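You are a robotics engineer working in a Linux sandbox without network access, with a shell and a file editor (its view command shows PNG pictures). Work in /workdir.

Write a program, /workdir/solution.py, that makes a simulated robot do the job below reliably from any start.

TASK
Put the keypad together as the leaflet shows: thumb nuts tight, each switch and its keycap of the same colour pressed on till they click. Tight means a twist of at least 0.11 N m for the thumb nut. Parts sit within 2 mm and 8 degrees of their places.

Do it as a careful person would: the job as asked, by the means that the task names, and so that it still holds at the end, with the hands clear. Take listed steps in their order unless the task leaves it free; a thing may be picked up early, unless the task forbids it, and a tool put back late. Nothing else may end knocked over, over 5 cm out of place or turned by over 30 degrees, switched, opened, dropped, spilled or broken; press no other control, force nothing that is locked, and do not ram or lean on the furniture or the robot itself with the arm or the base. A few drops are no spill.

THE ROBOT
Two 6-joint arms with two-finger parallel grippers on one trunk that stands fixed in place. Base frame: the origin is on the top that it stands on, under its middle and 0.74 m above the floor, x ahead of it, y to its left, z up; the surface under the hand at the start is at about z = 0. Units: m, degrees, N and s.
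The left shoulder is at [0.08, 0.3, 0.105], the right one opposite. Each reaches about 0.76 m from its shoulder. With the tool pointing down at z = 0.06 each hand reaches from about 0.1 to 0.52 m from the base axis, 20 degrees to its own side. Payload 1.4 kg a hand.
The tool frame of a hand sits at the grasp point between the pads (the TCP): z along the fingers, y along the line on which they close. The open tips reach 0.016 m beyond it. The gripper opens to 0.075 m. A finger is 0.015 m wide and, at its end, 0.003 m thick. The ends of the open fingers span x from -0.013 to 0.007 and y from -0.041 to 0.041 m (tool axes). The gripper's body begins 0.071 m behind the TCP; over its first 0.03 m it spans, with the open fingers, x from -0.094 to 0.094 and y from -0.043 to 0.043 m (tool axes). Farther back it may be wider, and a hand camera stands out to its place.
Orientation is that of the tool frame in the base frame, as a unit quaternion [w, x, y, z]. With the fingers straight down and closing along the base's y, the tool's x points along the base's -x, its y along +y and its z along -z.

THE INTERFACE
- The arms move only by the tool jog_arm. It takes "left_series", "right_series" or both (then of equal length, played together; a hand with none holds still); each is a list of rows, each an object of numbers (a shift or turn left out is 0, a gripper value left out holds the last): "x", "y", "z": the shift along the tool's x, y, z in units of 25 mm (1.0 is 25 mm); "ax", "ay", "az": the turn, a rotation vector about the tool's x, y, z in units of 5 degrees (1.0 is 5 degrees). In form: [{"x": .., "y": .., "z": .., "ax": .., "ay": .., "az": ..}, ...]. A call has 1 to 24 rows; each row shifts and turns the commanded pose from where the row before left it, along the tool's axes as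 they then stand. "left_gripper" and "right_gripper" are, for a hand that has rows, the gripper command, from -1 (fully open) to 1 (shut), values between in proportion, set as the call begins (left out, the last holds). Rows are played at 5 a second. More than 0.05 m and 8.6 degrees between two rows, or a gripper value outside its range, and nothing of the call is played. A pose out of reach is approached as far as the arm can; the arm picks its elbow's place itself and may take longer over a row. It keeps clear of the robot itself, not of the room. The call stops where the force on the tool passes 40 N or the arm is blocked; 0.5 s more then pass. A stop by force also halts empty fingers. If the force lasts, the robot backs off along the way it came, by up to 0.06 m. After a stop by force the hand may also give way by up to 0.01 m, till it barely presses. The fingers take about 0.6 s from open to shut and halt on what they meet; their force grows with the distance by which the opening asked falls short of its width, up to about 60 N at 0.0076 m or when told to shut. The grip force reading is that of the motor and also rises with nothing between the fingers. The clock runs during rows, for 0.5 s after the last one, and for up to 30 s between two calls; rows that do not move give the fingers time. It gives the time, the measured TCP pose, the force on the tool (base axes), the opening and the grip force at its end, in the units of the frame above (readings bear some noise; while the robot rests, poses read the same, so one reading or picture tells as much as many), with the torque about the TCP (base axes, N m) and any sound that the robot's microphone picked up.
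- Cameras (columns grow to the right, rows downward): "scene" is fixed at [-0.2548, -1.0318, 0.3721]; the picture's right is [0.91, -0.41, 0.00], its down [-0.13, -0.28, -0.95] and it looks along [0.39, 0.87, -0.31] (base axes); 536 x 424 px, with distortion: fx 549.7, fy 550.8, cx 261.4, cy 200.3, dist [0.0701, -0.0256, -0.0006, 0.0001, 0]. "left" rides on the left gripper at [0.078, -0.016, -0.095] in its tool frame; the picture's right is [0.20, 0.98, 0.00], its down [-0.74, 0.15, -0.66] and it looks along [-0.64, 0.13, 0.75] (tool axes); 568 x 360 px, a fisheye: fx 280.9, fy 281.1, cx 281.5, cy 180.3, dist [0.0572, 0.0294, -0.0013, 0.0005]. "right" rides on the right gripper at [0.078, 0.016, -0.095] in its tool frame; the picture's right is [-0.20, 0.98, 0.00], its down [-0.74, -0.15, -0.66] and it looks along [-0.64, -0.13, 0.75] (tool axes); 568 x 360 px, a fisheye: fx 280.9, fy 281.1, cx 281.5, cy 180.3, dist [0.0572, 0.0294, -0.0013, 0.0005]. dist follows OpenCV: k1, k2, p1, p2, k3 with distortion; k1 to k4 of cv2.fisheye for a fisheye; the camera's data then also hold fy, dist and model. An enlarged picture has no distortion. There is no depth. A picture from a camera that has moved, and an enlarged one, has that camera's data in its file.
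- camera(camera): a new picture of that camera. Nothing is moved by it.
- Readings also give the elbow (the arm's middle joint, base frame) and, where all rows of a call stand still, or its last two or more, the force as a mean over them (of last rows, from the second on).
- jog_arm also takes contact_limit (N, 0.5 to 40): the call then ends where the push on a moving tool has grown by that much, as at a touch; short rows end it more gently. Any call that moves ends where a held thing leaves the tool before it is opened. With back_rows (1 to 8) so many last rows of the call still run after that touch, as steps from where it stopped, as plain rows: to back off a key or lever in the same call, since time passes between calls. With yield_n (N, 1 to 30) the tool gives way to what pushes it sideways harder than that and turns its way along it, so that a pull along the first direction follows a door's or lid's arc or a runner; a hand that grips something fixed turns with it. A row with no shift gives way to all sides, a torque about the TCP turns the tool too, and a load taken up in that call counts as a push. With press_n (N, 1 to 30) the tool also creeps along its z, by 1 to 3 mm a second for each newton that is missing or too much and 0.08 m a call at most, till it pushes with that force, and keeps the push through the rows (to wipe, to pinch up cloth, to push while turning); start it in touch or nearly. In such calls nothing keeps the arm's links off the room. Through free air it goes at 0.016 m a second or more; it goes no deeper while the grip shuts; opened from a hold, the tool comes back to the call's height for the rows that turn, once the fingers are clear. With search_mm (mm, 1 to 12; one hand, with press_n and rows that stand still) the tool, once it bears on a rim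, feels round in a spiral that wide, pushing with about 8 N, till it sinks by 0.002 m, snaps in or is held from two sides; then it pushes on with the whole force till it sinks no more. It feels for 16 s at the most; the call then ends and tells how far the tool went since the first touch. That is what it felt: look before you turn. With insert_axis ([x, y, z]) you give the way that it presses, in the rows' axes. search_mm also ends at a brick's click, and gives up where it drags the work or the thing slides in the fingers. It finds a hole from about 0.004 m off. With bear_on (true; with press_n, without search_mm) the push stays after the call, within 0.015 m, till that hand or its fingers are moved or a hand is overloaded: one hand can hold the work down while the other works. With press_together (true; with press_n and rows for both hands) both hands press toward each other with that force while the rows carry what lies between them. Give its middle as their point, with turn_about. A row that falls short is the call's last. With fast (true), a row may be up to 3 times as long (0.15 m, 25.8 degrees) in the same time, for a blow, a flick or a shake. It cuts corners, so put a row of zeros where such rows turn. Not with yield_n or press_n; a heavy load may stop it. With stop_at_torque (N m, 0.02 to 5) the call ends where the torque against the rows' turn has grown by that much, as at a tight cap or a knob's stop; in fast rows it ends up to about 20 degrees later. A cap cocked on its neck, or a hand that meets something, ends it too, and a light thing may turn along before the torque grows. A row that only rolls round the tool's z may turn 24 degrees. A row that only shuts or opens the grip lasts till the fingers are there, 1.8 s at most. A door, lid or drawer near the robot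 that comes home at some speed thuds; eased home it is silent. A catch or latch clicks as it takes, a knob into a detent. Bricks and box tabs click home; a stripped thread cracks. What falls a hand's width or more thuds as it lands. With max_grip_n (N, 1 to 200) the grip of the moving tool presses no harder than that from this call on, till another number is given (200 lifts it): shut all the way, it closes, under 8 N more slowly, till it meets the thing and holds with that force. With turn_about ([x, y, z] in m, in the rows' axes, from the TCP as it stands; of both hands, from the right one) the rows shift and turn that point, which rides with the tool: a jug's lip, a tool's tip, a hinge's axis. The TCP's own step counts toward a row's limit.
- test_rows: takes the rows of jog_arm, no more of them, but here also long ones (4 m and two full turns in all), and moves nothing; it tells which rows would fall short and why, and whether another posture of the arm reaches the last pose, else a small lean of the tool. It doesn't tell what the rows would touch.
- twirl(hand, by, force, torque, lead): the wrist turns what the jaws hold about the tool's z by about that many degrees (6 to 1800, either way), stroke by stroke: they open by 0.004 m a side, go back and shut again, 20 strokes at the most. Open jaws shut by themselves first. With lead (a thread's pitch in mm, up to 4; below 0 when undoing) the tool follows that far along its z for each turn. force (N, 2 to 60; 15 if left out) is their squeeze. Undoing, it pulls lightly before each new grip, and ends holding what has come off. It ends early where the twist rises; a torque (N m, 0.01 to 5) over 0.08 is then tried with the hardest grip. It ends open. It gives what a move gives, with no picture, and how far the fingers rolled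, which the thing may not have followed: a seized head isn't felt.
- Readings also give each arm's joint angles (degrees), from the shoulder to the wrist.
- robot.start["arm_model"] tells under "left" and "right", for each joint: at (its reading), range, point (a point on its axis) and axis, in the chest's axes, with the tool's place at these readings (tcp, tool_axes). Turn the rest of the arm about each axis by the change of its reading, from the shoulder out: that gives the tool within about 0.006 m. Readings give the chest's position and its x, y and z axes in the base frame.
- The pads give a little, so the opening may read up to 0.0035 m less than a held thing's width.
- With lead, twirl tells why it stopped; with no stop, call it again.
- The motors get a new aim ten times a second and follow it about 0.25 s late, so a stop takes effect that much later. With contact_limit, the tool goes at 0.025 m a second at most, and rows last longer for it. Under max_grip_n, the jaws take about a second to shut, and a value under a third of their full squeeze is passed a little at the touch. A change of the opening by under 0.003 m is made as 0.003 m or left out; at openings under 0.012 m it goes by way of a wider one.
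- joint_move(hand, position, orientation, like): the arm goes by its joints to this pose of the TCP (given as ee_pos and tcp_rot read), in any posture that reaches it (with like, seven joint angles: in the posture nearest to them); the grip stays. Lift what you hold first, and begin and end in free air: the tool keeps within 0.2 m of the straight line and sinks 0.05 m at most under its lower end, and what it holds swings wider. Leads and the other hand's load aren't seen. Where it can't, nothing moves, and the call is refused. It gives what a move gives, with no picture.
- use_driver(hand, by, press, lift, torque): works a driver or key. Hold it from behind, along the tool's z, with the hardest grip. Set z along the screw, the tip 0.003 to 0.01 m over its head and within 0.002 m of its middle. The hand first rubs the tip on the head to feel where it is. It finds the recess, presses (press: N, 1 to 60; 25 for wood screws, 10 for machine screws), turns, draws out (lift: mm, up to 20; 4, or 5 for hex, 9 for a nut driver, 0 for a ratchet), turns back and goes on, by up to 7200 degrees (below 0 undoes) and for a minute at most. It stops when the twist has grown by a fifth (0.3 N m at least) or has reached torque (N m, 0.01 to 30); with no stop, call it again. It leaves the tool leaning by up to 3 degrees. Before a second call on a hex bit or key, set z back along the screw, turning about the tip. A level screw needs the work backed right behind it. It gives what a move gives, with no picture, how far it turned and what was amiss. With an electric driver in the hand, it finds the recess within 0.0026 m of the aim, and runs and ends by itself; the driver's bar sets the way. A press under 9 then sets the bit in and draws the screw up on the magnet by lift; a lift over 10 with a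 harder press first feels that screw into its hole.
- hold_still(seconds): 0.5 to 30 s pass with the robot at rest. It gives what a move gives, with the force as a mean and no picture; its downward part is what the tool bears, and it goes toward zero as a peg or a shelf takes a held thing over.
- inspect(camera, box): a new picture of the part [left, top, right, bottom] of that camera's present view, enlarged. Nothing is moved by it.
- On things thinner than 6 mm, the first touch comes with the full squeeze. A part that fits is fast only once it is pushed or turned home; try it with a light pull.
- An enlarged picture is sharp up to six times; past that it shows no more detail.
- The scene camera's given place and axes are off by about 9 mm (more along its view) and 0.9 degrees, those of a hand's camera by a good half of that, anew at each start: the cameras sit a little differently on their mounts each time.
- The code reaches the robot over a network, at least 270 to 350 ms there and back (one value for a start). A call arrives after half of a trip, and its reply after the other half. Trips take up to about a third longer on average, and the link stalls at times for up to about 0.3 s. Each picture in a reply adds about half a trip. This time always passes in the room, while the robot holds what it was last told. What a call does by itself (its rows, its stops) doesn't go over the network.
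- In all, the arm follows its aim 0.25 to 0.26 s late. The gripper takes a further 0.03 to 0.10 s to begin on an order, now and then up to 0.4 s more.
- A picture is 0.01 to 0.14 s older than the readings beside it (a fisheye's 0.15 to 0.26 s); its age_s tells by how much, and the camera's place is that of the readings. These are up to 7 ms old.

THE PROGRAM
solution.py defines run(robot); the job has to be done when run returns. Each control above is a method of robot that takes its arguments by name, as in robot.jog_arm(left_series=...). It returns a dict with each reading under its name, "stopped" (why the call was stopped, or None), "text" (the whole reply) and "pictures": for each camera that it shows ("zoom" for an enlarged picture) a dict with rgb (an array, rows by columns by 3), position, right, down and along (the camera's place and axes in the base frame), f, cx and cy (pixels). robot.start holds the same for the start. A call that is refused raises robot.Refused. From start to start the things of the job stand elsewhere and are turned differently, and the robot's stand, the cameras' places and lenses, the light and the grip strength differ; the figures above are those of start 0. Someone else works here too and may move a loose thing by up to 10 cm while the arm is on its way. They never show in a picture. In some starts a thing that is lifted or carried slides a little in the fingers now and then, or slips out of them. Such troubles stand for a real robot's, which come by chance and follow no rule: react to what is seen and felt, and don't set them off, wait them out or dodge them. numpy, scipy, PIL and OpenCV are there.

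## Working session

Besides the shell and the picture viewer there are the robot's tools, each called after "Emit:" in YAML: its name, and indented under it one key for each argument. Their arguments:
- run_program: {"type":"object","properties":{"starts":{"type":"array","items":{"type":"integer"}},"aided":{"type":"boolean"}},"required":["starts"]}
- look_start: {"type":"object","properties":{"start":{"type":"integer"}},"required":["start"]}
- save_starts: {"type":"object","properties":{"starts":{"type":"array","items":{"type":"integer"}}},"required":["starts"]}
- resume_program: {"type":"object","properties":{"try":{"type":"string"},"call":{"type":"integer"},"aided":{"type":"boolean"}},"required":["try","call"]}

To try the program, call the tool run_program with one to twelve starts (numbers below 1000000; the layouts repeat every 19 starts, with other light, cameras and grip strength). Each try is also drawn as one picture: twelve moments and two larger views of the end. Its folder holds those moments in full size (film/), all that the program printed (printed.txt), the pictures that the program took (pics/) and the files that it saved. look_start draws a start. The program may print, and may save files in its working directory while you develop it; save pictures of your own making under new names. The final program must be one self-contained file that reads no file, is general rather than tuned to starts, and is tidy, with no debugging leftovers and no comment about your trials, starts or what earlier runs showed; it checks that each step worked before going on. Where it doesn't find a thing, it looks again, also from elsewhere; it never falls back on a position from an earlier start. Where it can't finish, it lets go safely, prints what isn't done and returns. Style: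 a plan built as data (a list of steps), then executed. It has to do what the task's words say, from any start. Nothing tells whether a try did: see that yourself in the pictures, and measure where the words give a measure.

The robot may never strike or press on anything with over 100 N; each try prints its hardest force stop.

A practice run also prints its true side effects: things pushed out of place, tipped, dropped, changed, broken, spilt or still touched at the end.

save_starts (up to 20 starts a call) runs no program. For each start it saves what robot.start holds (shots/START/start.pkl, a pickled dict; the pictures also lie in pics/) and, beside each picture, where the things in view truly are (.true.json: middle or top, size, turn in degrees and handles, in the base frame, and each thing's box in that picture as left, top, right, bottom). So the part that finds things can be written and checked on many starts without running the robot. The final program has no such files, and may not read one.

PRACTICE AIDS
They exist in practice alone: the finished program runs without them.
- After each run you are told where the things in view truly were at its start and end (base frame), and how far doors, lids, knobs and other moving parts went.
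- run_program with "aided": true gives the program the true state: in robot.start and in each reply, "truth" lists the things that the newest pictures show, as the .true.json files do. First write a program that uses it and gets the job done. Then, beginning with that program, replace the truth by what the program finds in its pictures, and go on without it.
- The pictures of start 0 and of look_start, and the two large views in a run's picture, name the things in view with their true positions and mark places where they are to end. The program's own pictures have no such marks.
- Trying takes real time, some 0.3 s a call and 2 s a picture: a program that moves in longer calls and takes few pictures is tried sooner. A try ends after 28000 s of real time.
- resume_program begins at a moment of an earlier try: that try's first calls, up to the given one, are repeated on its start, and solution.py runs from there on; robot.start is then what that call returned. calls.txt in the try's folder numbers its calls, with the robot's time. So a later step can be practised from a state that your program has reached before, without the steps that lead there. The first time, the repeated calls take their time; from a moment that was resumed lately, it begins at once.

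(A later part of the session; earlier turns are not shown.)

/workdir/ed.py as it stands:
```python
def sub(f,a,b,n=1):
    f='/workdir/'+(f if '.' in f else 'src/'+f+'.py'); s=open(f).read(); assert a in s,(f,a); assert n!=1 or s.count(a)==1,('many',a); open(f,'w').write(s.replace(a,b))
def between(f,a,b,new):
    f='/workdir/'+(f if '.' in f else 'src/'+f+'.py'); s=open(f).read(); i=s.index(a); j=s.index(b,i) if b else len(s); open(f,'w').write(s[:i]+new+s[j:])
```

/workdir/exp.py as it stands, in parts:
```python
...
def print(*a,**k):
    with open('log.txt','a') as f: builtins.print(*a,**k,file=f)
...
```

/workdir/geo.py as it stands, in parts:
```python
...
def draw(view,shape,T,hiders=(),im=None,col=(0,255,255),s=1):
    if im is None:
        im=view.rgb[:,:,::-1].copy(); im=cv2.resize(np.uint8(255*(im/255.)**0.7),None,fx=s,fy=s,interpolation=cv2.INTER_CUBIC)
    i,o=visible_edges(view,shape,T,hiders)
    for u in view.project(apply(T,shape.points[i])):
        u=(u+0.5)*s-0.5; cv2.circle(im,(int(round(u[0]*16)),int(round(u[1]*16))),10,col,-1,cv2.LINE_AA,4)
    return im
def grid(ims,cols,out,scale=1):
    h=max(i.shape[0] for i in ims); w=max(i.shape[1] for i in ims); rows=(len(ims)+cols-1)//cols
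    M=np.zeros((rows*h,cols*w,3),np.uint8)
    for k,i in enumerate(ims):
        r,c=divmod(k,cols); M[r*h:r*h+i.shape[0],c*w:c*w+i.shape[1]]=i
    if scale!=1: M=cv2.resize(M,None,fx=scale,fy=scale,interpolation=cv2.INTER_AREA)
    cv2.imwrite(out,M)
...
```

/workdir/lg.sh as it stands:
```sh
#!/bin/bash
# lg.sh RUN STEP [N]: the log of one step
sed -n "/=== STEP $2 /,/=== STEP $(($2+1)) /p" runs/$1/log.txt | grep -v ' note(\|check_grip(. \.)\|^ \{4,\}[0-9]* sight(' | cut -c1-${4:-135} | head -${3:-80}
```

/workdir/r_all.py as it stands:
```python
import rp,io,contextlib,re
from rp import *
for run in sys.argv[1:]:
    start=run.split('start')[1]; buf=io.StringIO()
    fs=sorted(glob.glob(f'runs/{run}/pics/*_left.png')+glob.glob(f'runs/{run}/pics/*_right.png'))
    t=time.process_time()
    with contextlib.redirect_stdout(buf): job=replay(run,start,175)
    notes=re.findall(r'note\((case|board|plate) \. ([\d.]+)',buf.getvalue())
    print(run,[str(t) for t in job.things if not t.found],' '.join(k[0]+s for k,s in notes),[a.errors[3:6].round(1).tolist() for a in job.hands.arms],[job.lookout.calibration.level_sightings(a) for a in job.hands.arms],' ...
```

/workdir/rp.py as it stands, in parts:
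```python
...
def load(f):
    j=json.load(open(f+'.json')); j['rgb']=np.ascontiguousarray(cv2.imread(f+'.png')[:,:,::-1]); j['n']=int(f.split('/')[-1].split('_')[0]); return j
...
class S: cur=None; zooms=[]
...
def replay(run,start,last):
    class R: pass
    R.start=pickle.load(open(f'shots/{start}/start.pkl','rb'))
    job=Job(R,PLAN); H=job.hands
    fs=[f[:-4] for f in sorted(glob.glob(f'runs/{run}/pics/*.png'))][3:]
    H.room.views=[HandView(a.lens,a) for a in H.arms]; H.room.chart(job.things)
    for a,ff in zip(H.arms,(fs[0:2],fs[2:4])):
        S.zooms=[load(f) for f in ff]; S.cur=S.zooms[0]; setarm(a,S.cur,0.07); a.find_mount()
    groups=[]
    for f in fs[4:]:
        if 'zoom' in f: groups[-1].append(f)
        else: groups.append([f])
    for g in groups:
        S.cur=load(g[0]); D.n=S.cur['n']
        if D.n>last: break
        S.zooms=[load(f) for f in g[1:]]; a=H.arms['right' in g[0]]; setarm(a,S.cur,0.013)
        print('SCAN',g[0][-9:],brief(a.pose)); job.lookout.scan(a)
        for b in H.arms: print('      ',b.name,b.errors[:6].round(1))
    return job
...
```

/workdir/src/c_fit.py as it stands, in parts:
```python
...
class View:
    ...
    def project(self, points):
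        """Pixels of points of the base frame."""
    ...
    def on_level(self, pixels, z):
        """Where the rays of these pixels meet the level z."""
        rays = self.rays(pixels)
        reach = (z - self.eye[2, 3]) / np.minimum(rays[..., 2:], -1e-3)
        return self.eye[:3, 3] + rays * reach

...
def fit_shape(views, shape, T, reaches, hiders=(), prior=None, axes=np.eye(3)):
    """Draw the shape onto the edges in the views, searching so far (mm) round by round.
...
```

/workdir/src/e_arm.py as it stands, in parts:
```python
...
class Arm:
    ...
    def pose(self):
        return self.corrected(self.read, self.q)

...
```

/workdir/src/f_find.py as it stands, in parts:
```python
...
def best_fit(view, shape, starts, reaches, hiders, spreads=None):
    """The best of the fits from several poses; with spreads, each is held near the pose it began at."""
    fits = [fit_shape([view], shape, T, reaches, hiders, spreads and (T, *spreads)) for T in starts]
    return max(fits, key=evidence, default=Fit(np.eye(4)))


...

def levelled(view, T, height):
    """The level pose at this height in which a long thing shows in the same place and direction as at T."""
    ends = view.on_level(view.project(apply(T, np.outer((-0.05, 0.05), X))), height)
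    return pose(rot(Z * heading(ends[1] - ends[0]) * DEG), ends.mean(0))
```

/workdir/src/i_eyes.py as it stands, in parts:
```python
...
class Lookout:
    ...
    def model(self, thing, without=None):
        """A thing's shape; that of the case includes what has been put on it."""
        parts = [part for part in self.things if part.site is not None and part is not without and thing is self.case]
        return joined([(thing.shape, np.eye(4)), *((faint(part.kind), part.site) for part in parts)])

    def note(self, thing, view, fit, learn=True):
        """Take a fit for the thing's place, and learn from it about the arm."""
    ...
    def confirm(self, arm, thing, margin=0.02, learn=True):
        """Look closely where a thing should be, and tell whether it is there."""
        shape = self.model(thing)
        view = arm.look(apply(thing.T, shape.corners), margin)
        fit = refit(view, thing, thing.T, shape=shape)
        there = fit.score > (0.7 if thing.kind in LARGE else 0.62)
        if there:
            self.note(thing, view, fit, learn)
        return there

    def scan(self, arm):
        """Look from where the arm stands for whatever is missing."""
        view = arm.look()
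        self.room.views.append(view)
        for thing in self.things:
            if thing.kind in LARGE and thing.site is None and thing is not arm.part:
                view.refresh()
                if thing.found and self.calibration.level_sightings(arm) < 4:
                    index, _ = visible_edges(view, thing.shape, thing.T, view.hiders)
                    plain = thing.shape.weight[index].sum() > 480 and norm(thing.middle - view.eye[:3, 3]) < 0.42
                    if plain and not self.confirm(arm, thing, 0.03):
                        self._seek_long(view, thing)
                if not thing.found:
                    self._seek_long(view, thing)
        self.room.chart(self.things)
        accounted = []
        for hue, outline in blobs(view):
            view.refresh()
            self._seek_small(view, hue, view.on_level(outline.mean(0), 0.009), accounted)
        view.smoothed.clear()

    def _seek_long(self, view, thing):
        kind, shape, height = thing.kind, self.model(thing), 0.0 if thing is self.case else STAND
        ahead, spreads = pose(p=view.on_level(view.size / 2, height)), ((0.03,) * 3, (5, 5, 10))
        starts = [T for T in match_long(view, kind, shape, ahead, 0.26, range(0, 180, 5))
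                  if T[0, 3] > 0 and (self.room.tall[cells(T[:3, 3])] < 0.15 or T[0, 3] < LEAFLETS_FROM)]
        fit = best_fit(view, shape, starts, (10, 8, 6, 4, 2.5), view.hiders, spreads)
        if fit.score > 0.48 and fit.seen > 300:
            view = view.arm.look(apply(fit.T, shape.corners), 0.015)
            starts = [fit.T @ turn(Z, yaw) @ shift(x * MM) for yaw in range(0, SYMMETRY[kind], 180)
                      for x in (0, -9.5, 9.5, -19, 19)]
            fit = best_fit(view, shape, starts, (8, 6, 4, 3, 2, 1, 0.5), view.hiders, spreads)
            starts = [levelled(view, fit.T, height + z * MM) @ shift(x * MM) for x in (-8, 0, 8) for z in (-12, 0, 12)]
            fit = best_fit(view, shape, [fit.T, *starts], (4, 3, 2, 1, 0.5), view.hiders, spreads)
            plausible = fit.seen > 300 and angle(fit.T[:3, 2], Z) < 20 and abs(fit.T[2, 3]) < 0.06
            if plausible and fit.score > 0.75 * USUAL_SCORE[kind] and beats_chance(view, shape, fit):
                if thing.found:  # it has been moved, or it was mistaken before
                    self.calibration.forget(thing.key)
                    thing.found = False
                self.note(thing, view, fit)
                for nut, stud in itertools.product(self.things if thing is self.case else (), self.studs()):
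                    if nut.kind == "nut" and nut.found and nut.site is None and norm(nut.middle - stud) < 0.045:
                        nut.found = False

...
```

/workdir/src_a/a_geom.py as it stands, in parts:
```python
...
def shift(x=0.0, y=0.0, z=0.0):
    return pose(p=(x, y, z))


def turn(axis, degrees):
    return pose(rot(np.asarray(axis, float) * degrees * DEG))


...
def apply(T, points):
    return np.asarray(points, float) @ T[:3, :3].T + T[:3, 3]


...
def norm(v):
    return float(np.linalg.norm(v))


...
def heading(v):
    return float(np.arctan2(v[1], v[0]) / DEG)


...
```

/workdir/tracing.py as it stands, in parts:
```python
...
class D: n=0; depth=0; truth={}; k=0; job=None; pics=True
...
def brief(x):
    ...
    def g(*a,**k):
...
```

View /workdir/v/a.png

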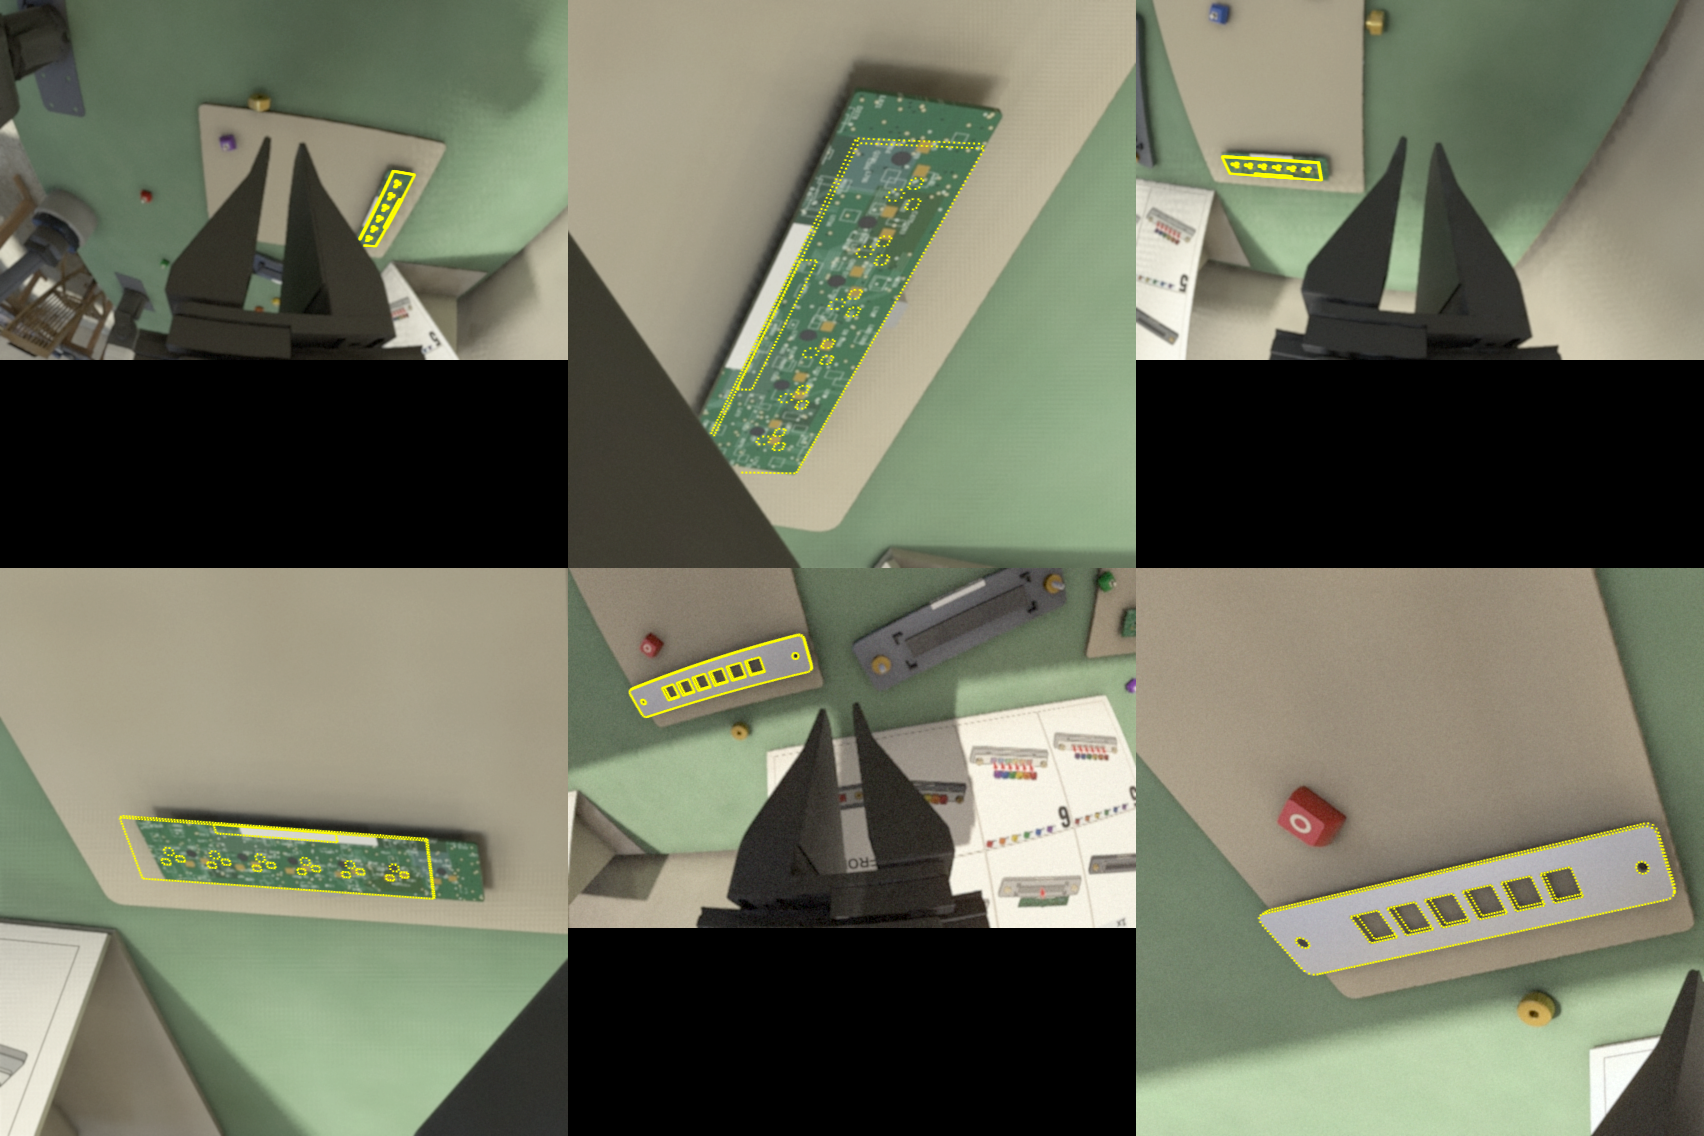

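```bash
cd /workdir; cat > p2.py <<'E'
from ed import *
between('f_find','''def levelled(''',None,'''def restated(view, shape, T, slides):
    """The level pose in which the ends of a long thing show so far (mm) along it from where they do at T."""
    half, eye = shape.corners[:, 0].max(), view.eye[:3, 3]
    ends = view.on_level(view.project(apply(T, np.outer(np.multiply(slides, MM) + (-half, half), X))), 0)
    along = ends[1] - ends[0]
    return pose(rot(Z * heading(along) * DEG), eye + (ends.mean(0) - eye) * 2 * half / norm(along))
''')
between('i_eyes','''            starts = [fit.T @ turn(Z, yaw) @ shift(x * MM) for yaw''','''            plausible''','''            starts = [restated(view, shape, fit.T, slides) @ turn(Z, yaw) for yaw in range(0, SYMMETRY[kind], 180)
                      for slides in itertools.product(range(-20, 21, 10), repeat=2)]
            fit = best_fit(view, shape, [fit.T, *starts], (7, 4, 2), view.hiders, spreads)
            starts = [restated(view, shape, fit.T, slides) for slides in itertools.product((-8, 0, 8), repeat=2)]
            fit = best_fit(view, shape, [fit.T, *starts], (4, 3, 2, 1, 0.5), view.hiders, spreads)
''')
sub('i_eyes','''                self.note(thing, view, fit)
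                for nut''','''                self.note(thing, view, fit, learn=fit.score > 0.86 * USUAL_SCORE[kind])
                for nut''')
sub('i_eyes','''        kind, shape, height = thing.kind, self.model(thing), 0.0 if thing is self.case else STAND
        ahead, spreads = pose(p=view.on_level(view.size / 2, height)), ((0.03,) * 3, (5, 5, 10))
''','''        kind, shape, spreads = thing.kind, self.model(thing), ((0.03,) * 3, (5, 5, 10))
        ahead = pose(p=view.on_level(view.size / 2, 0.0 if thing is self.case else STAND))
''')
sub('i_eyes','''            self.note(thing, view, fit, learn)
        return there''','''            self.note(thing, view, fit, learn and (thing.kind in SMALL or fit.score > 0.86))
        return there''')
E
python p2.py; R=$(ls runs | grep "^05[45]_"); sed -i 's/replay(run,start,175)/replay(run,start,150)/' r_all.py; (python r_all.py $(echo $R | cut -d' ' -f1-10) > o1.txt 2>&1 &  python r_all.py $(echo $R | cut -d' ' -f11-19) > o2.txt 2>&1; wait); cat o1.txt o2.txt | cut -c1-220
```

```text
054_start19 [] c0.82 p0.73 b0.84 c0.97 p1.00 [[0.8, 1.8, 0.1], [-0.6, -1.9, -1.2]] [1, 4] 13s
054_start20 [] b0.84 c0.83 p0.81 b1.00 [[-0.1, -2.1, 1.5], [1.8, -0.3, -0.1]] [2, 2] 19s
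054_start21 [] p0.83 b0.82 b1.02 p0.98 c0.82 [[-0.3, 0.3, -0.2], [2.2, -0.4, -1.0]] [3, 2] 20s
054_start22 [] p0.89 c0.86 b0.79 b1.02 c1.09 [[2.8, 0.0, 0.6], [-4.7, 0.6, 0.0]] [4, 1] 16s
054_start23 ['purple switch'] p0.89 c0.83 b0.86 b1.03 c1.09 p0.98 [[2.1, -2.4, 0.0], [-0.2, -1.7, -4.2]] [4, 2] 15s
054_start24 [] p0.87 c0.84 b0.84 c1.03 b1.07 [[-0.5, 1.6, 0.2], [-1.1, -1.2, -4.1]] [4, 1] 14s
054_start26 ['blue switch'] c0.85 p0.85 b0.88 p0.99 [[-0.8, -0.2, -0.0], [-0.4, -2.8, -2.3]] [1, 3] 16s
054_start27 [] p0.86 b0.81 p1.03 b0.96 c0.80 p0.92 c0.97 [[4.4, -1.6, -2.2], [-0.2, 0.5, -2.1]] [3, 4] 15s
054_start29 ['orange keycap'] p0.87 b0.83 c0.83 p1.01 b0.99 [[1.9, 2.1, 0.3], [-6.4, -0.2, 3.1]] [4, 1] 18s
054_start30 [] c0.79 p0.88 p0.95 b0.82 b0.96 c0.95 [[-2.7, -0.5, 0.6], [4.0, 1.1, -0.1]] [4, 2] 18s
054_start34 [] p0.86 b0.88 c0.83 b1.01 [[-2.6, -0.2, 1.8], [-2.8, 0.1, 0.0]] [3, 1] 17s
054_start37 ['brass nut'] p0.83 b0.82 p0.91 b0.93 p0.95 c0.82 [[0.6, -0.1, -2.9], [-1.1, 1.6, 0.7]] [3, 3] 21s
055_start25 [] p0.85 c0.84 b0.83 c1.06 b1.06 [[1.0, -0.4, 1.6], [-4.3, 0.9, 0.0]] [4, 1] 13s
055_start28 [] c0.82 b0.86 c1.04 b1.10 p0.85 p1.00 c1.04 [[-3.6, -0.5, 1.1], [1.0, -2.6, 2.1]] [3, 4] 16s
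055_start31 [] b0.91 p0.88 c0.86 [[-2.5, 0.9, -0.4], [0.0, 0.4, -1.7]] [3, 0] 24s
055_start32 [] c0.83 p0.81 b0.85 p0.94 [[-3.0, 1.3, 0.1], [-4.4, -2.6, 0.3]] [1, 3] 12s
055_start33 ['case'] p0.81 p1.04 b0.88 [[4.0, 1.2, 0.1], [-1.0, -1.3, 0.6]] [1, 2] 24s
055_start35 [] p0.82 p0.87 c0.75 b0.85 c1.06 b1.00 [[-0.2, -1.2, 3.1], [-3.0, 1.6, 0.2]] [3, 3] 17s
055_start36 [] c0.83 b0.81 p0.85 c1.03 b1.00 [[2.0, 1.5, -2.1], [-4.4, -2.1, -0.1]] [4, 1] 11s
```

```bash
cd /workdir; cat > q8.py <<'E'
import rp,io,contextlib
from rp import *
ims=[]
_bf=lib.best_fit
def bf(view,shape,starts,reaches,hiders,spreads=None):
    f=_bf(view,shape,starts,reaches,hiders,spreads)
    if sys._getframe(1).f_code.co_name=='_seek_long' and D.n in WANT and sys._getframe(1).f_locals['kind']==KIND:
        sys.stderr.write('%d %s %s %.2f n%.0f %s\n'%(D.n,KIND,reaches[0],f.score,f.seen,brief(f.T)))
        if reaches[0]==4 or (KIND=='case' and reaches[0]==10): ims.append(draw(view,shape,f.T,view.hiders))
    return f
lib.best_fit=bf
for run,KIND,WANT,last in (('054_start22','board',range(200),100),('055_start33','case',range(20,300),190)):
      with contextlib.redirect_stdout(io.StringIO()): replay(run,run.split('start')[1],last)
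ims.append(cv2.imread('runs/054_start29/pics/083_zoom.png'))
ims=[cv2.resize(i,None,fx=360/i.shape[0],fy=360/i.shape[0],interpolation=cv2.INTER_AREA) for i in ims]
grid(ims,4,'v/a.png',0.85)
E
python q8.py
```

```text
19 board 10 0.48 n589 <492 169 52 h87 t26>
38 board 10 0.44 n643 <342 -552 -51 h81 t13>
51 board 10 0.66 n643 <444 315 18 h90 t3>
52 board 7 0.78 n643 <445 314 17 h-90 t2>
52 board 4 0.79 n617 <458 304 -5 h-91 t9>
23 case 7 0.43 n727 <558 -491 -83 h-90 t3>
23 case 4 0.45 n734 <561 -490 -86 h-88 t1>
39 case 10 0.30 n572 <469 61 -49 h166 t2>
48 case 10 0.47 n930 <501 -448 -62 h86 t9>
60 case 10 0.18 n930 <427 92 -26 h94 t4>
72 case 10 0.00 n0 <0 0 0 h0 t0>
82 case 10 0.28 n718 <190 443 -32 h7 t5>
91 case 10 0.33 n902 <423 -793 -53 h94 t10>
99 case 10 0.45 n916 <506 -45 -16 h90 t3>
108 case 10 0.86 n909 <230 -234 -2 h-6 t1>
```

View /workdir/v/a.png

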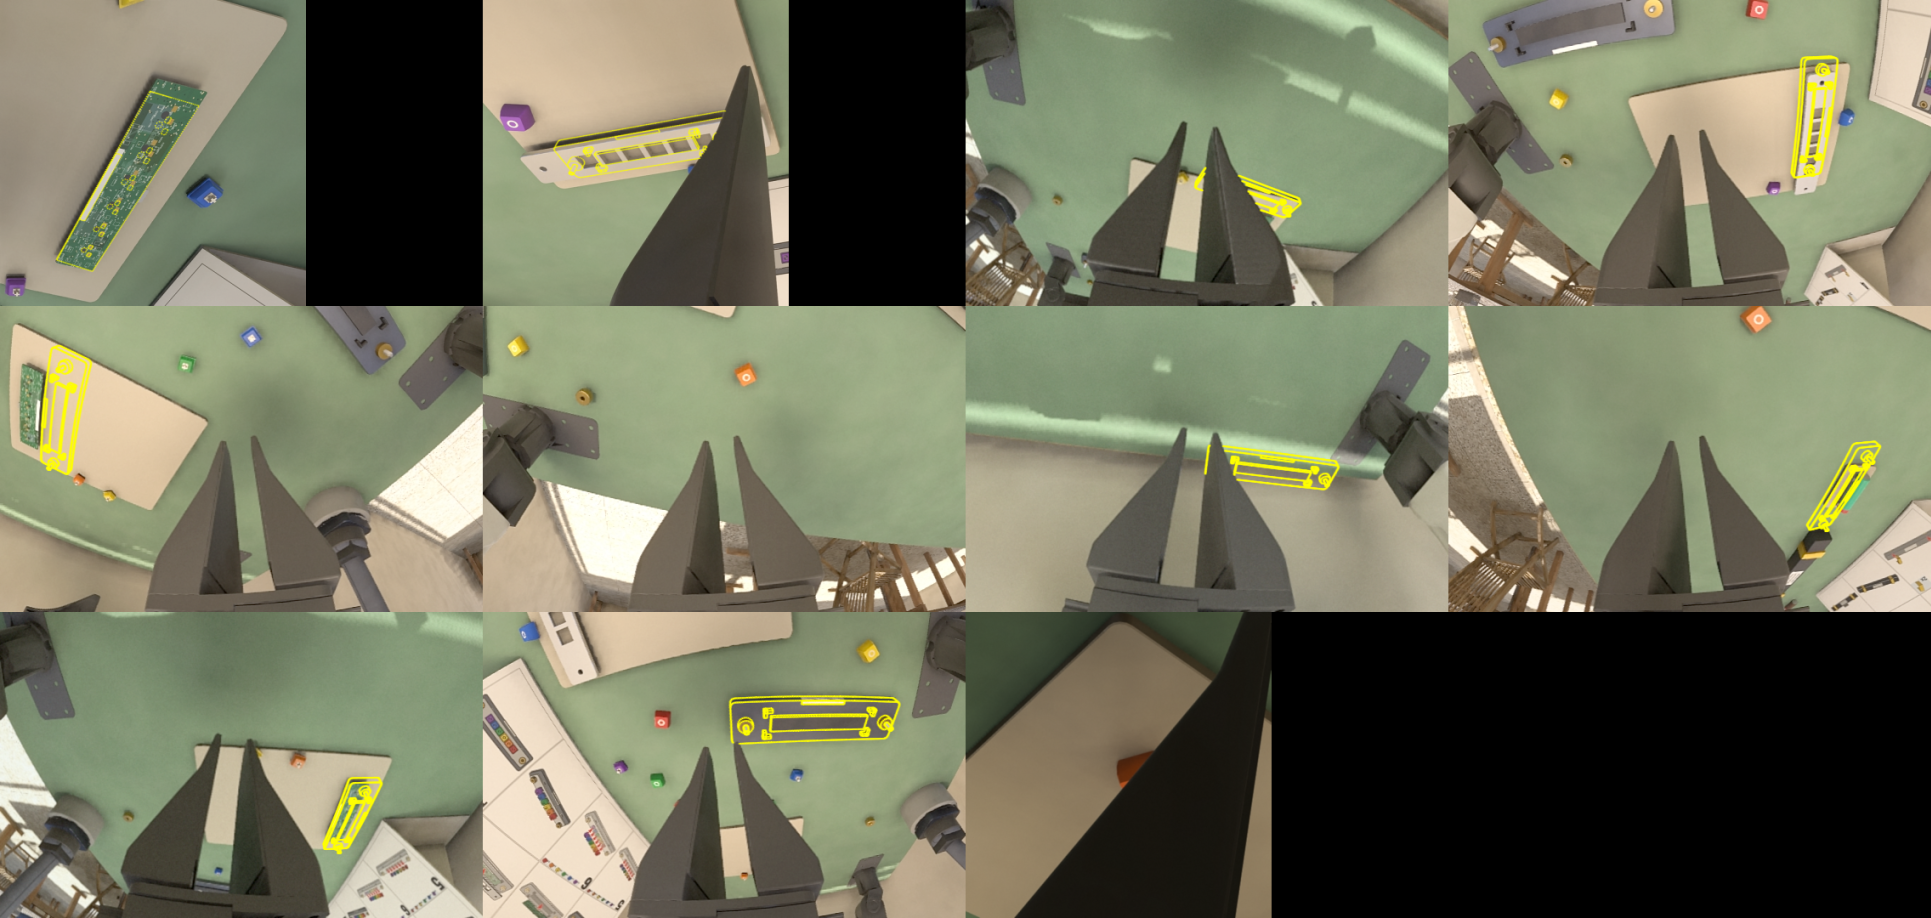

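```bash
cd /workdir; python - <<'E'
from ed import *
sub('rp.py',"S.zooms=[load(f) for f in g[1:]];","S.zooms=[j for j in map(load,g[1:25]) if norm(np.subtract(j['position'],S.cur['position']))<0.001];")
E
cat > q9.py <<'E'
import rp,io,contextlib
from rp import *
_bf=lib.best_fit
keep=[]
def bf(view,shape,starts,reaches,hiders,spreads=None):
    if sys._getframe(1).f_code.co_name=='_seek_long' and D.n==52 and reaches[0]==4 and sys._getframe(1).f_locals['kind']=='board': keep.append((view,shape,starts,hiders,spreads))
    return _bf(view,shape,starts,reaches,hiders,spreads)
lib.best_fit=bf
with contextlib.redirect_stdout(io.StringIO()): replay('054_start22',22,55)
view,shape,starts,hiders,spreads=keep[0]
for reaches in ((4,3,2,1,.5),(2,1,.5),(3,1.5,1,.5,.5)):
  print(reaches,[(lambda f:'%.2f %s'%(f.score,brief(f.T)))(fit_shape([view],shape,T,reaches,hiders,(T,*spreads))) for T in starts])
fs=[fit_shape([view],shape,starts[0]@shift(0,y*MM,0),(4,3,2,1,.5),hiders,(starts[0],*spreads)) for y in(0,-2,2)]
grid([draw(view,shape,f.T,hiders) for f in fs],3,'v/a.png'); print([f.score for f in fs])
E
python q9.py
```

```text
(4, 3, 2, 1, 0.5) ['0.77 <445 314 17 h-90 t2>', '0.68 <449 320 10 h-91 t3>', '0.66 <442 320 23 h-92 t5>', '0.59 <434 321 36 h-90 t9>', '0.75 <455 313 -0 h-91 t6>', '0.77 <445 314 17 h-90 t2>', '0.70 <442 315 22 h-90 t4>', '0.78 <463 303 -15 h-90 t16>', '0.79 <458 304 -5 h-91 t9>', '0.66 <450 304 8 h-91 t3>']
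(2, 1, 0.5) ['0.77 <445 314 17 h-90 t2>', '0.67 <448 321 11 h-92 t3>', '0.66 <441 321 24 h-92 t5>', '0.57 <431 323 41 h-91 t10>', '0.76 <454 313 0 h-90 t6>', '0.77 <445 314 17 h-90 t2>', '0.64 <438 315 30 h-90 t7>', '0.66 <465 302 -21 h-91 t6>', '0.77 <457 304 -5 h-91 t9>', '0.63 <446 306 15 h-91 t1>']
(3, 1.5, 1, 0.5, 0.5) ['0.77 <445 314 17 h-90 t2>', '0.67 <448 321 11 h-92 t3>', '0.66 <441 320 23 h-92 t5>', '0.57 <432 323 40 h-91 t10>', '0.76 <454 313 0 h-90 t6>', '0.77 <445 314 17 h-90 t2>', '0.64 <438 315 30 h-90 t7>', '0.77 <463 303 -15 h-90 t16>', '0.79 <457 304 -5 h-91 t9>', '0.66 <449 305 10 h-91 t2>']
[np.float64(0.774850552899567), np.float64(0.7740859693216868), np.float64(0.7741226254856782)]
```

View /workdir/v/a.png

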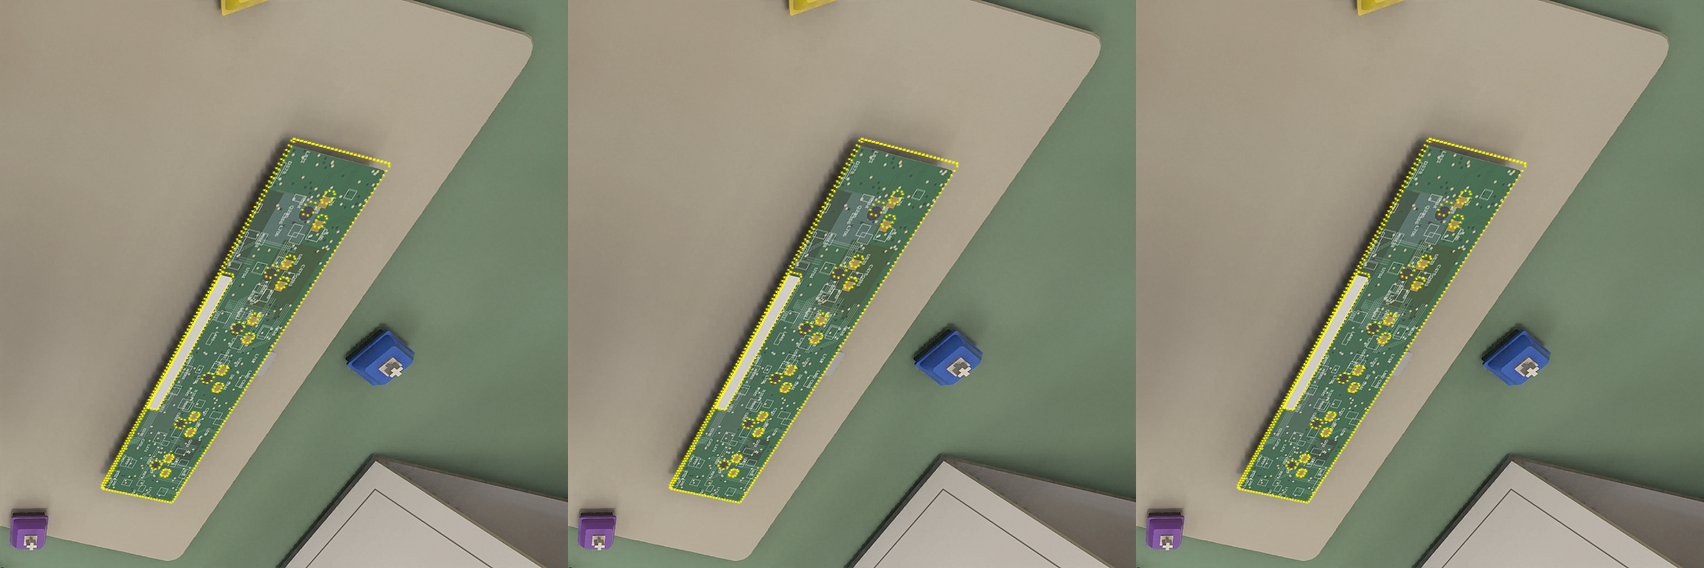

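```bash
cd /workdir; cat > p2.py <<'E'
from ed import *
between('i_eyes','''            starts = [restated(view, shape, fit.T, slides) @ turn(Z, yaw) for yaw''','''            plausible''','''            for size, steps in ((10, 2), (3, 1), (7, 1), (3, 1)):
                slides = itertools.product(range(-size * steps, size * steps + 1, size), repeat=2)
                starts = [fit.T] + [restated(view, shape, fit.T, pair) for pair in slides]
                starts += [T @ turn(Z, 180) for T in starts if steps > 1 and SYMMETRY[kind] > 180]
                fit = best_fit(view, shape, starts, (0.65 * size, 0.35 * size, 1, 0.5), view.hiders, spreads)
''')
E
python p2.py; R=$(ls runs | grep "^05[45]_"); sed -i 's/replay(run,start,150)/replay(run,start,165)/' r_all.py; (python r_all.py $(echo $R | cut -d' ' -f1-10) > o1.txt 2>&1 &  python r_all.py $(echo $R | cut -d' ' -f11-19) > o2.txt 2>&1; wait); cat o1.txt o2.txt | cut -c1-220
```

```text
054_start19 [] c0.82 p0.73 b0.84 c0.97 p1.00 [[0.9, 1.8, 0.1], [-0.6, -1.9, -1.3]] [1, 4] 14s
054_start20 [] b0.85 c0.83 p0.81 b1.00 p0.86 [[-0.0, -2.1, 1.7], [2.1, -0.7, 0.1]] [2, 3] 17s
054_start21 [] p0.83 b0.82 b1.02 p0.98 c0.82 [[-0.3, 0.3, -0.2], [2.2, -0.4, -1.0]] [3, 2] 21s
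054_start22 [] p0.89 c0.86 b0.80 c1.09 [[2.9, -0.2, 0.6], [-4.7, 0.6, 0.0]] [3, 1] 14s
054_start23 ['purple switch'] p0.89 c0.84 b0.87 b1.03 c1.09 p0.98 [[2.1, -2.4, 0.1], [-0.2, -1.7, -4.2]] [4, 2] 17s
054_start24 [] p0.87 c0.84 b0.84 c1.03 b1.07 [[-0.5, 1.6, 0.2], [-1.1, -1.2, -4.1]] [4, 1] 14s
054_start26 ['blue switch'] c0.85 p0.85 b0.88 p0.99 c1.00 [[-0.8, -0.2, -0.0], [-0.3, -2.8, -1.1]] [1, 4] 12s
054_start27 [] p0.86 b0.81 p1.03 b0.96 c0.80 p0.92 c0.97 [[4.4, -1.6, -2.2], [-0.2, 0.5, -2.1]] [3, 4] 15s
054_start29 ['orange keycap'] p0.87 b0.83 c0.83 p1.01 b0.99 [[1.9, 2.1, 0.3], [-6.4, -0.2, 3.1]] [4, 1] 18s
054_start30 [] c0.79 p0.88 p0.95 b0.83 b0.96 c0.95 [[-2.7, -0.5, 0.6], [4.1, 1.1, -0.1]] [4, 2] 18s
054_start34 ['red keycap'] p0.86 b0.88 c0.83 b1.01 [[-2.6, -0.2, 1.8], [-2.8, 0.1, 0.0]] [3, 1] 15s
054_start37 ['brass nut'] p0.83 b0.82 p0.91 b0.93 p0.95 c0.82 [[0.6, -0.1, -2.9], [-1.1, 1.6, 0.7]] [3, 3] 21s
055_start25 [] p0.85 c0.84 b0.83 c1.06 b1.06 [[1.0, -0.4, 1.6], [-4.3, 0.9, 0.0]] [4, 1] 15s
055_start28 [] c0.82 b0.86 c1.04 b1.10 p0.85 p1.00 c1.04 [[-3.6, -0.5, 1.1], [1.0, -2.6, 2.1]] [3, 4] 16s
055_start31 [] b0.91 p0.88 c0.86 [[-2.5, 0.8, -0.4], [0.0, 0.3, -1.7]] [3, 0] 24s
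055_start32 [] c0.83 p0.81 b0.77 p0.94 b0.89 [[-1.0, 0.0, 0.0], [-4.4, -2.6, 0.3]] [0, 3] 16s
055_start33 [] p0.81 p1.04 b0.88 c0.84 [[4.0, 1.2, 0.1], [-0.7, -1.5, 0.5]] [1, 3] 25s
055_start35 [] p0.82 p0.87 c0.75 b0.85 c1.06 b1.00 [[-0.2, -1.2, 3.1], [-3.0, 1.6, 0.1]] [3, 3] 19s
055_start36 [] c0.83 b0.81 p0.85 c1.03 b1.00 [[2.0, 1.5, -2.1], [-4.4, -2.1, -0.1]] [4, 1] 11s
```

```bash
cd /workdir; cat > p2.py <<'E'
from ed import *
between('i_eyes','''            for size, steps in ((10, 2)''','''            plausible''','''            for slides, yaws, reaches in ((range(-20, 21, 10), range(0, SYMMETRY[kind], 180), (7, 4, 2)),
                                          (range(-12, 13, 3), (0,), (2, 1, 0.5))):
                starts = [restated(view, shape, fit.T, pair) @ turn(Z, yaw)
                          for pair in itertools.product(slides, repeat=2) for yaw in yaws]
                fit = best_fit(view, shape, [fit.T, *starts], reaches, view.hiders, spreads)
            fit = fit_shape([view], shape, fit.T, (1, 0.5), view.hiders)
''')
E
python p2.py; R=$(ls runs | grep "^05[45]_");  (python r_all.py $(echo $R | cut -d' ' -f1-10) > o1.txt 2>&1 &  python r_all.py $(echo $R | cut -d' ' -f11-19) > o2.txt 2>&1; wait); cat o1.txt o2.txt | cut -c1-220
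```

```text
054_start19 [] c0.82 p0.73 b0.84 c0.97 p1.00 [[0.8, 1.8, 0.1], [-0.6, -1.9, -1.3]] [1, 4] 14s
054_start20 [] b0.84 c0.83 p0.81 b1.00 p0.86 [[-0.0, -2.1, 1.7], [2.2, -0.8, -0.1]] [2, 3] 16s
054_start21 [] p0.83 b0.82 b1.02 p0.98 c0.82 [[-0.3, 0.3, -0.2], [2.2, -0.4, -1.0]] [3, 2] 19s
054_start22 [] p0.89 c0.86 b0.87 b1.02 c1.09 [[2.6, -0.3, 0.1], [-4.7, 0.6, 0.0]] [4, 1] 13s
054_start23 ['purple switch'] p0.89 c0.83 b0.87 b1.03 c1.09 p0.98 [[2.1, -2.4, 0.1], [-0.2, -1.7, -4.2]] [4, 2] 16s
054_start24 [] p0.87 c0.84 b0.84 c1.03 b1.07 [[-0.5, 1.6, 0.2], [-1.1, -1.2, -4.1]] [4, 1] 14s
054_start26 ['blue switch'] c0.85 p0.85 b0.88 p0.99 c0.99 [[-0.8, -0.2, -0.0], [-0.3, -2.8, -1.1]] [1, 4] 11s
054_start27 [] p0.86 b0.81 p1.03 b0.96 c0.80 p0.92 c0.97 [[4.4, -1.6, -2.2], [-0.2, 0.5, -2.1]] [3, 4] 15s
054_start29 ['orange keycap'] p0.87 b0.83 c0.83 p1.01 b0.99 [[1.9, 2.1, 0.3], [-6.4, -0.2, 3.0]] [4, 1] 17s
054_start30 [] c0.79 p0.88 p0.95 b0.82 b0.96 c0.95 [[-2.7, -0.5, 0.6], [4.1, 1.1, -0.1]] [4, 2] 17s
054_start34 [] p0.86 b0.88 c0.83 b1.01 [[-2.6, -0.2, 1.8], [-2.8, 0.1, -0.0]] [3, 1] 16s
054_start37 ['brass nut'] p0.83 b0.82 p0.91 b0.93 p0.95 c0.82 [[0.6, -0.1, -2.9], [-1.1, 1.7, 0.7]] [3, 3] 20s
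055_start25 [] p0.85 c0.84 b0.83 c1.06 b1.06 [[1.0, -0.4, 1.6], [-4.3, 0.9, 0.0]] [4, 1] 14s
055_start28 [] c0.82 b0.86 c1.04 b1.10 p0.85 p1.00 c1.04 [[-3.6, -0.5, 1.1], [1.0, -2.6, 2.1]] [3, 4] 15s
055_start31 [] b0.91 p0.88 c0.86 [[-2.5, 0.8, -0.4], [0.0, 0.4, -1.7]] [3, 0] 23s
055_start32 [] c0.83 p0.81 b0.85 p0.94 b1.05 [[-2.9, 1.2, -2.0], [-4.4, -2.6, 0.3]] [2, 3] 11s
055_start33 [] p0.81 p1.04 b0.87 c0.84 [[4.1, 1.2, 0.1], [-0.7, -1.5, 0.5]] [1, 3] 24s
055_start35 [] p0.82 p0.87 c0.75 b0.85 c1.06 b1.00 [[-0.2, -1.2, 3.1], [-3.0, 1.6, 0.2]] [3, 3] 18s
055_start36 [] c0.83 b0.81 p0.85 c1.03 b1.00 [[2.0, 1.5, -2.1], [-4.4, -2.1, -0.1]] [4, 1] 11s
```

```bash
cd /workdir; cat runs/055_start33/printed.txt; ./lg.sh 054_start23 10 2000 150 | grep "choose\|put_down\|roll_up\|check_grip\|!!\|PRINT\|lower\|shut(. 3)" | head -60; grep -c roll_upright runs/054_*/log.txt | tr '\n' ' '
```

```text
click the orange switch: the fingers didn't close on the orange switch
click the blue keycap: the fingers don't get to the blue keycap
click the blue keycap: the blue keycap isn't where it was
click the blue keycap: the fingers don't get to the blue keycap
click the blue keycap: the blue keycap isn't where it was
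click the blue keycap: the blue keycap isn't where it was
click the blue keycap: the blue keycap isn't where it was
click the blue keycap: the blue keycap isn't where it was
The keypad is put together.
783 choose(click the purple switch) -> [purple switch L g(0,-102,0)]  
  799 check_grip(L) -> None (array([-15.4,  -0.6,   3.8,  -1.7,  85.2,  -1. ]), np.float64(0.5)) 
799 put_down_pose(L click the purple switch) -> <202 530 6 h57 t58>  
799 put_down(L <202 530 6 h57 t58>)
  811 lower(L <202 530 6 h57 t58>) -> 4.26 F[-2.3, -3.2, 6.5] w14.5 
  811 roll_upright(L 4.26)
    812 shut(L 3) -> None F[-1.1, -2.3, 5.3] w15.2 
      !! check_grip the purple switch can't be made out in the fingers
    !! roll_upright the purple switch can't be made out in the fingers
818 choose(click the purple switch) -> [purple switch L g(0,-48,0)]  
823 choose(click the purple switch) -> [purple switch L g(0,-102,0)]  
  836 check_grip(L) -> None (array([-17.8,  -0. ,   2.4,   0. ,  78.3,  -0. ]), np.float64(0.45)) 
836 put_down_pose(L click the purple switch) -> <202 529 6 h60 t65>  
836 put_down(L <202 529 6 h60 t65>)
  847 lower(L <202 529 6 h60 t65>) -> 4.08 F[-2.0, -3.1, 7.3] w14.5 
  847 roll_upright(L 4.08)
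    848 shut(L 3) -> None F[-0.8, -1.1, 5.1] w15.2 
    850 check_grip(L) -> None (array([-17.7,  -0.7,   2.4,  -1.5,  76.9,   0.2]), np.float64(0.43)) 
      !! check_grip the purple switch can't be made out in the fingers
    !! roll_upright the purple switch can't be made out in the fingers
855 choose(click the purple switch) -> [purple switch L g(0,-54,0)]  
860 choose(click the purple switch) -> [purple switch L g(0,-102,0)]  
  874 check_grip(L) -> None (array([-18.1,  -0.1,   2.6,   0. ,  77.1,  -0. ]), np.float64(0.43)) 
874 put_down_pose(L click the purple switch) -> <202 529 6 h60 t66>  
874 put_down(L <202 529 6 h60 t66>)
  886 lower(L <202 529 6 h60 t66>) -> 5.59 F[-3.2, -5.0, 4.9] w14.5 
  886 roll_upright(L 5.59)
    887 shut(L 3) -> None F[-2.3, -1.0, 2.9] w15.2 
    889 check_grip(L) -> None (array([-15.6,  -0.1,   4.1,  -0. ,  72.5,   0. ]), np.float64(0.45)) 
    891 check_grip(L) -> None (array([-16.7,  -0.6,   2.7,  -0.4,  72.8,   1. ]), np.float64(0.44)) 
    893 check_grip(L) -> None (array([-17.4,  -0.7,   2.1,  -1. ,  74.4,   0.9]), np.float64(0.44)) 
    895 check_grip(L) -> None (array([-18.6,  -0.8,   0.9,  -1. ,  75.5,   0.8]), np.float64(0.43)) 
899 choose(click the purple switch) -> [purple switch L g(0,-54,0)]  
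904 choose(click the purple switch) -> [purple switch L g(0,-102,0)]  
  919 check_grip(L) -> None (array([-18.7,  -0. ,   2.7,   0. ,  78.5,   0. ]), np.float64(0.46)) 
919 put_down_pose(L click the purple switch) -> <202 529 6 h60 t65>  
919 put_down(L <202 529 6 h60 t65>)
  930 lower(L <202 529 6 h60 t65>) -> 4.85 F[-1.7, -2.3, 8.8] w14.5 
  930 roll_upright(L 4.85)
    931 shut(L 3) -> None F[-0.5, -2.0, 4.2] w15.2 
    933 check_grip(L) -> None (array([-17.1,  -0.5,   3.8,  -0.6,  75.9,   0.8]), np.float64(0.43)) 
    935 check_grip(L) -> None (array([-18.2,  -0.6,   2.5,  -1. ,  75.6,   0.5]), np.float64(0.43)) 
    937 check_grip(L) -> None (array([-16.7,  -0.1,   2.7,  -0. ,  73. ,   0. ]), np.float64(0.37)) 
    939 check_grip(L) -> None (array([-18. ,  -0.8,   1.2,  -1.3,  73.8,   0.9]), np.float64(0.44)) 
942 choose(click the purple switch) -> [purple switch L g(0,-54,0)]  
947 choose(click the purple switch) -> [purple switch L g(0,-96,0)]  
  959 check_grip(L) -> None (array([-18.5,  -0.6,   3.4,   0.2,  83.6,   0.3]), np.float64(0.45)) 
959 put_down_pose(L click the purple switch) -> <202 529 6 h60 t59>  
959 put_down(L <202 529 6 h60 t59>)
  971 lower(L <202 529 6 h60 t59>) -> 5.64 F[-1.6, -3.3, 6.4] w14.5 
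  971 roll_upright(L 5.64)
    972 shut(L 3) -> None F[-1.3, -2.8, 4.6] w15.2 
    974 check_grip(L) -> None (array([-21.1,  -0.6,  -0. ,   0.8,  83. ,   0.7]), np.float64(0.47)) 
    976 check_grip(L) -> None (array([-19.6,  -0.4,   1.4,   0.9,  83.5,   0.3]), np.float64(0.44)) 
      !! check_grip the purple switch can't be made out in the fingers
    !! roll_upright the purple switch can't be made out in the fingers
981 choose(click the purple switch) -> [purple switch L g(0,-48,0)]  
986 choose(click the purple switch) -> [purple switch L g(0,-102,0)]  
  999 check_grip(L) -> None (array([-20.6,  -0.9,  -0.2,  -0.8,  79.6,  -0.3]), np.float64(0.51)) 
999 put_down_pose(L click the purple switch) -> <202 529 6 h58 t63>  
runs/054_start19/log.txt:0 runs/054_start20/log.txt:0 runs/054_start21/log.txt:2 runs/054_start22/log.txt:0 runs/054_start23/log.txt:25 runs/054_start24/log.txt:1 runs/054_start26/log.txt:0 runs/054_start27/log.txt:1 runs/054_start29/log.txt:1 runs/054_start30/log.txt:0 runs/054_start34/log.txt:5 runs/054_start37/log.txt:1 
```

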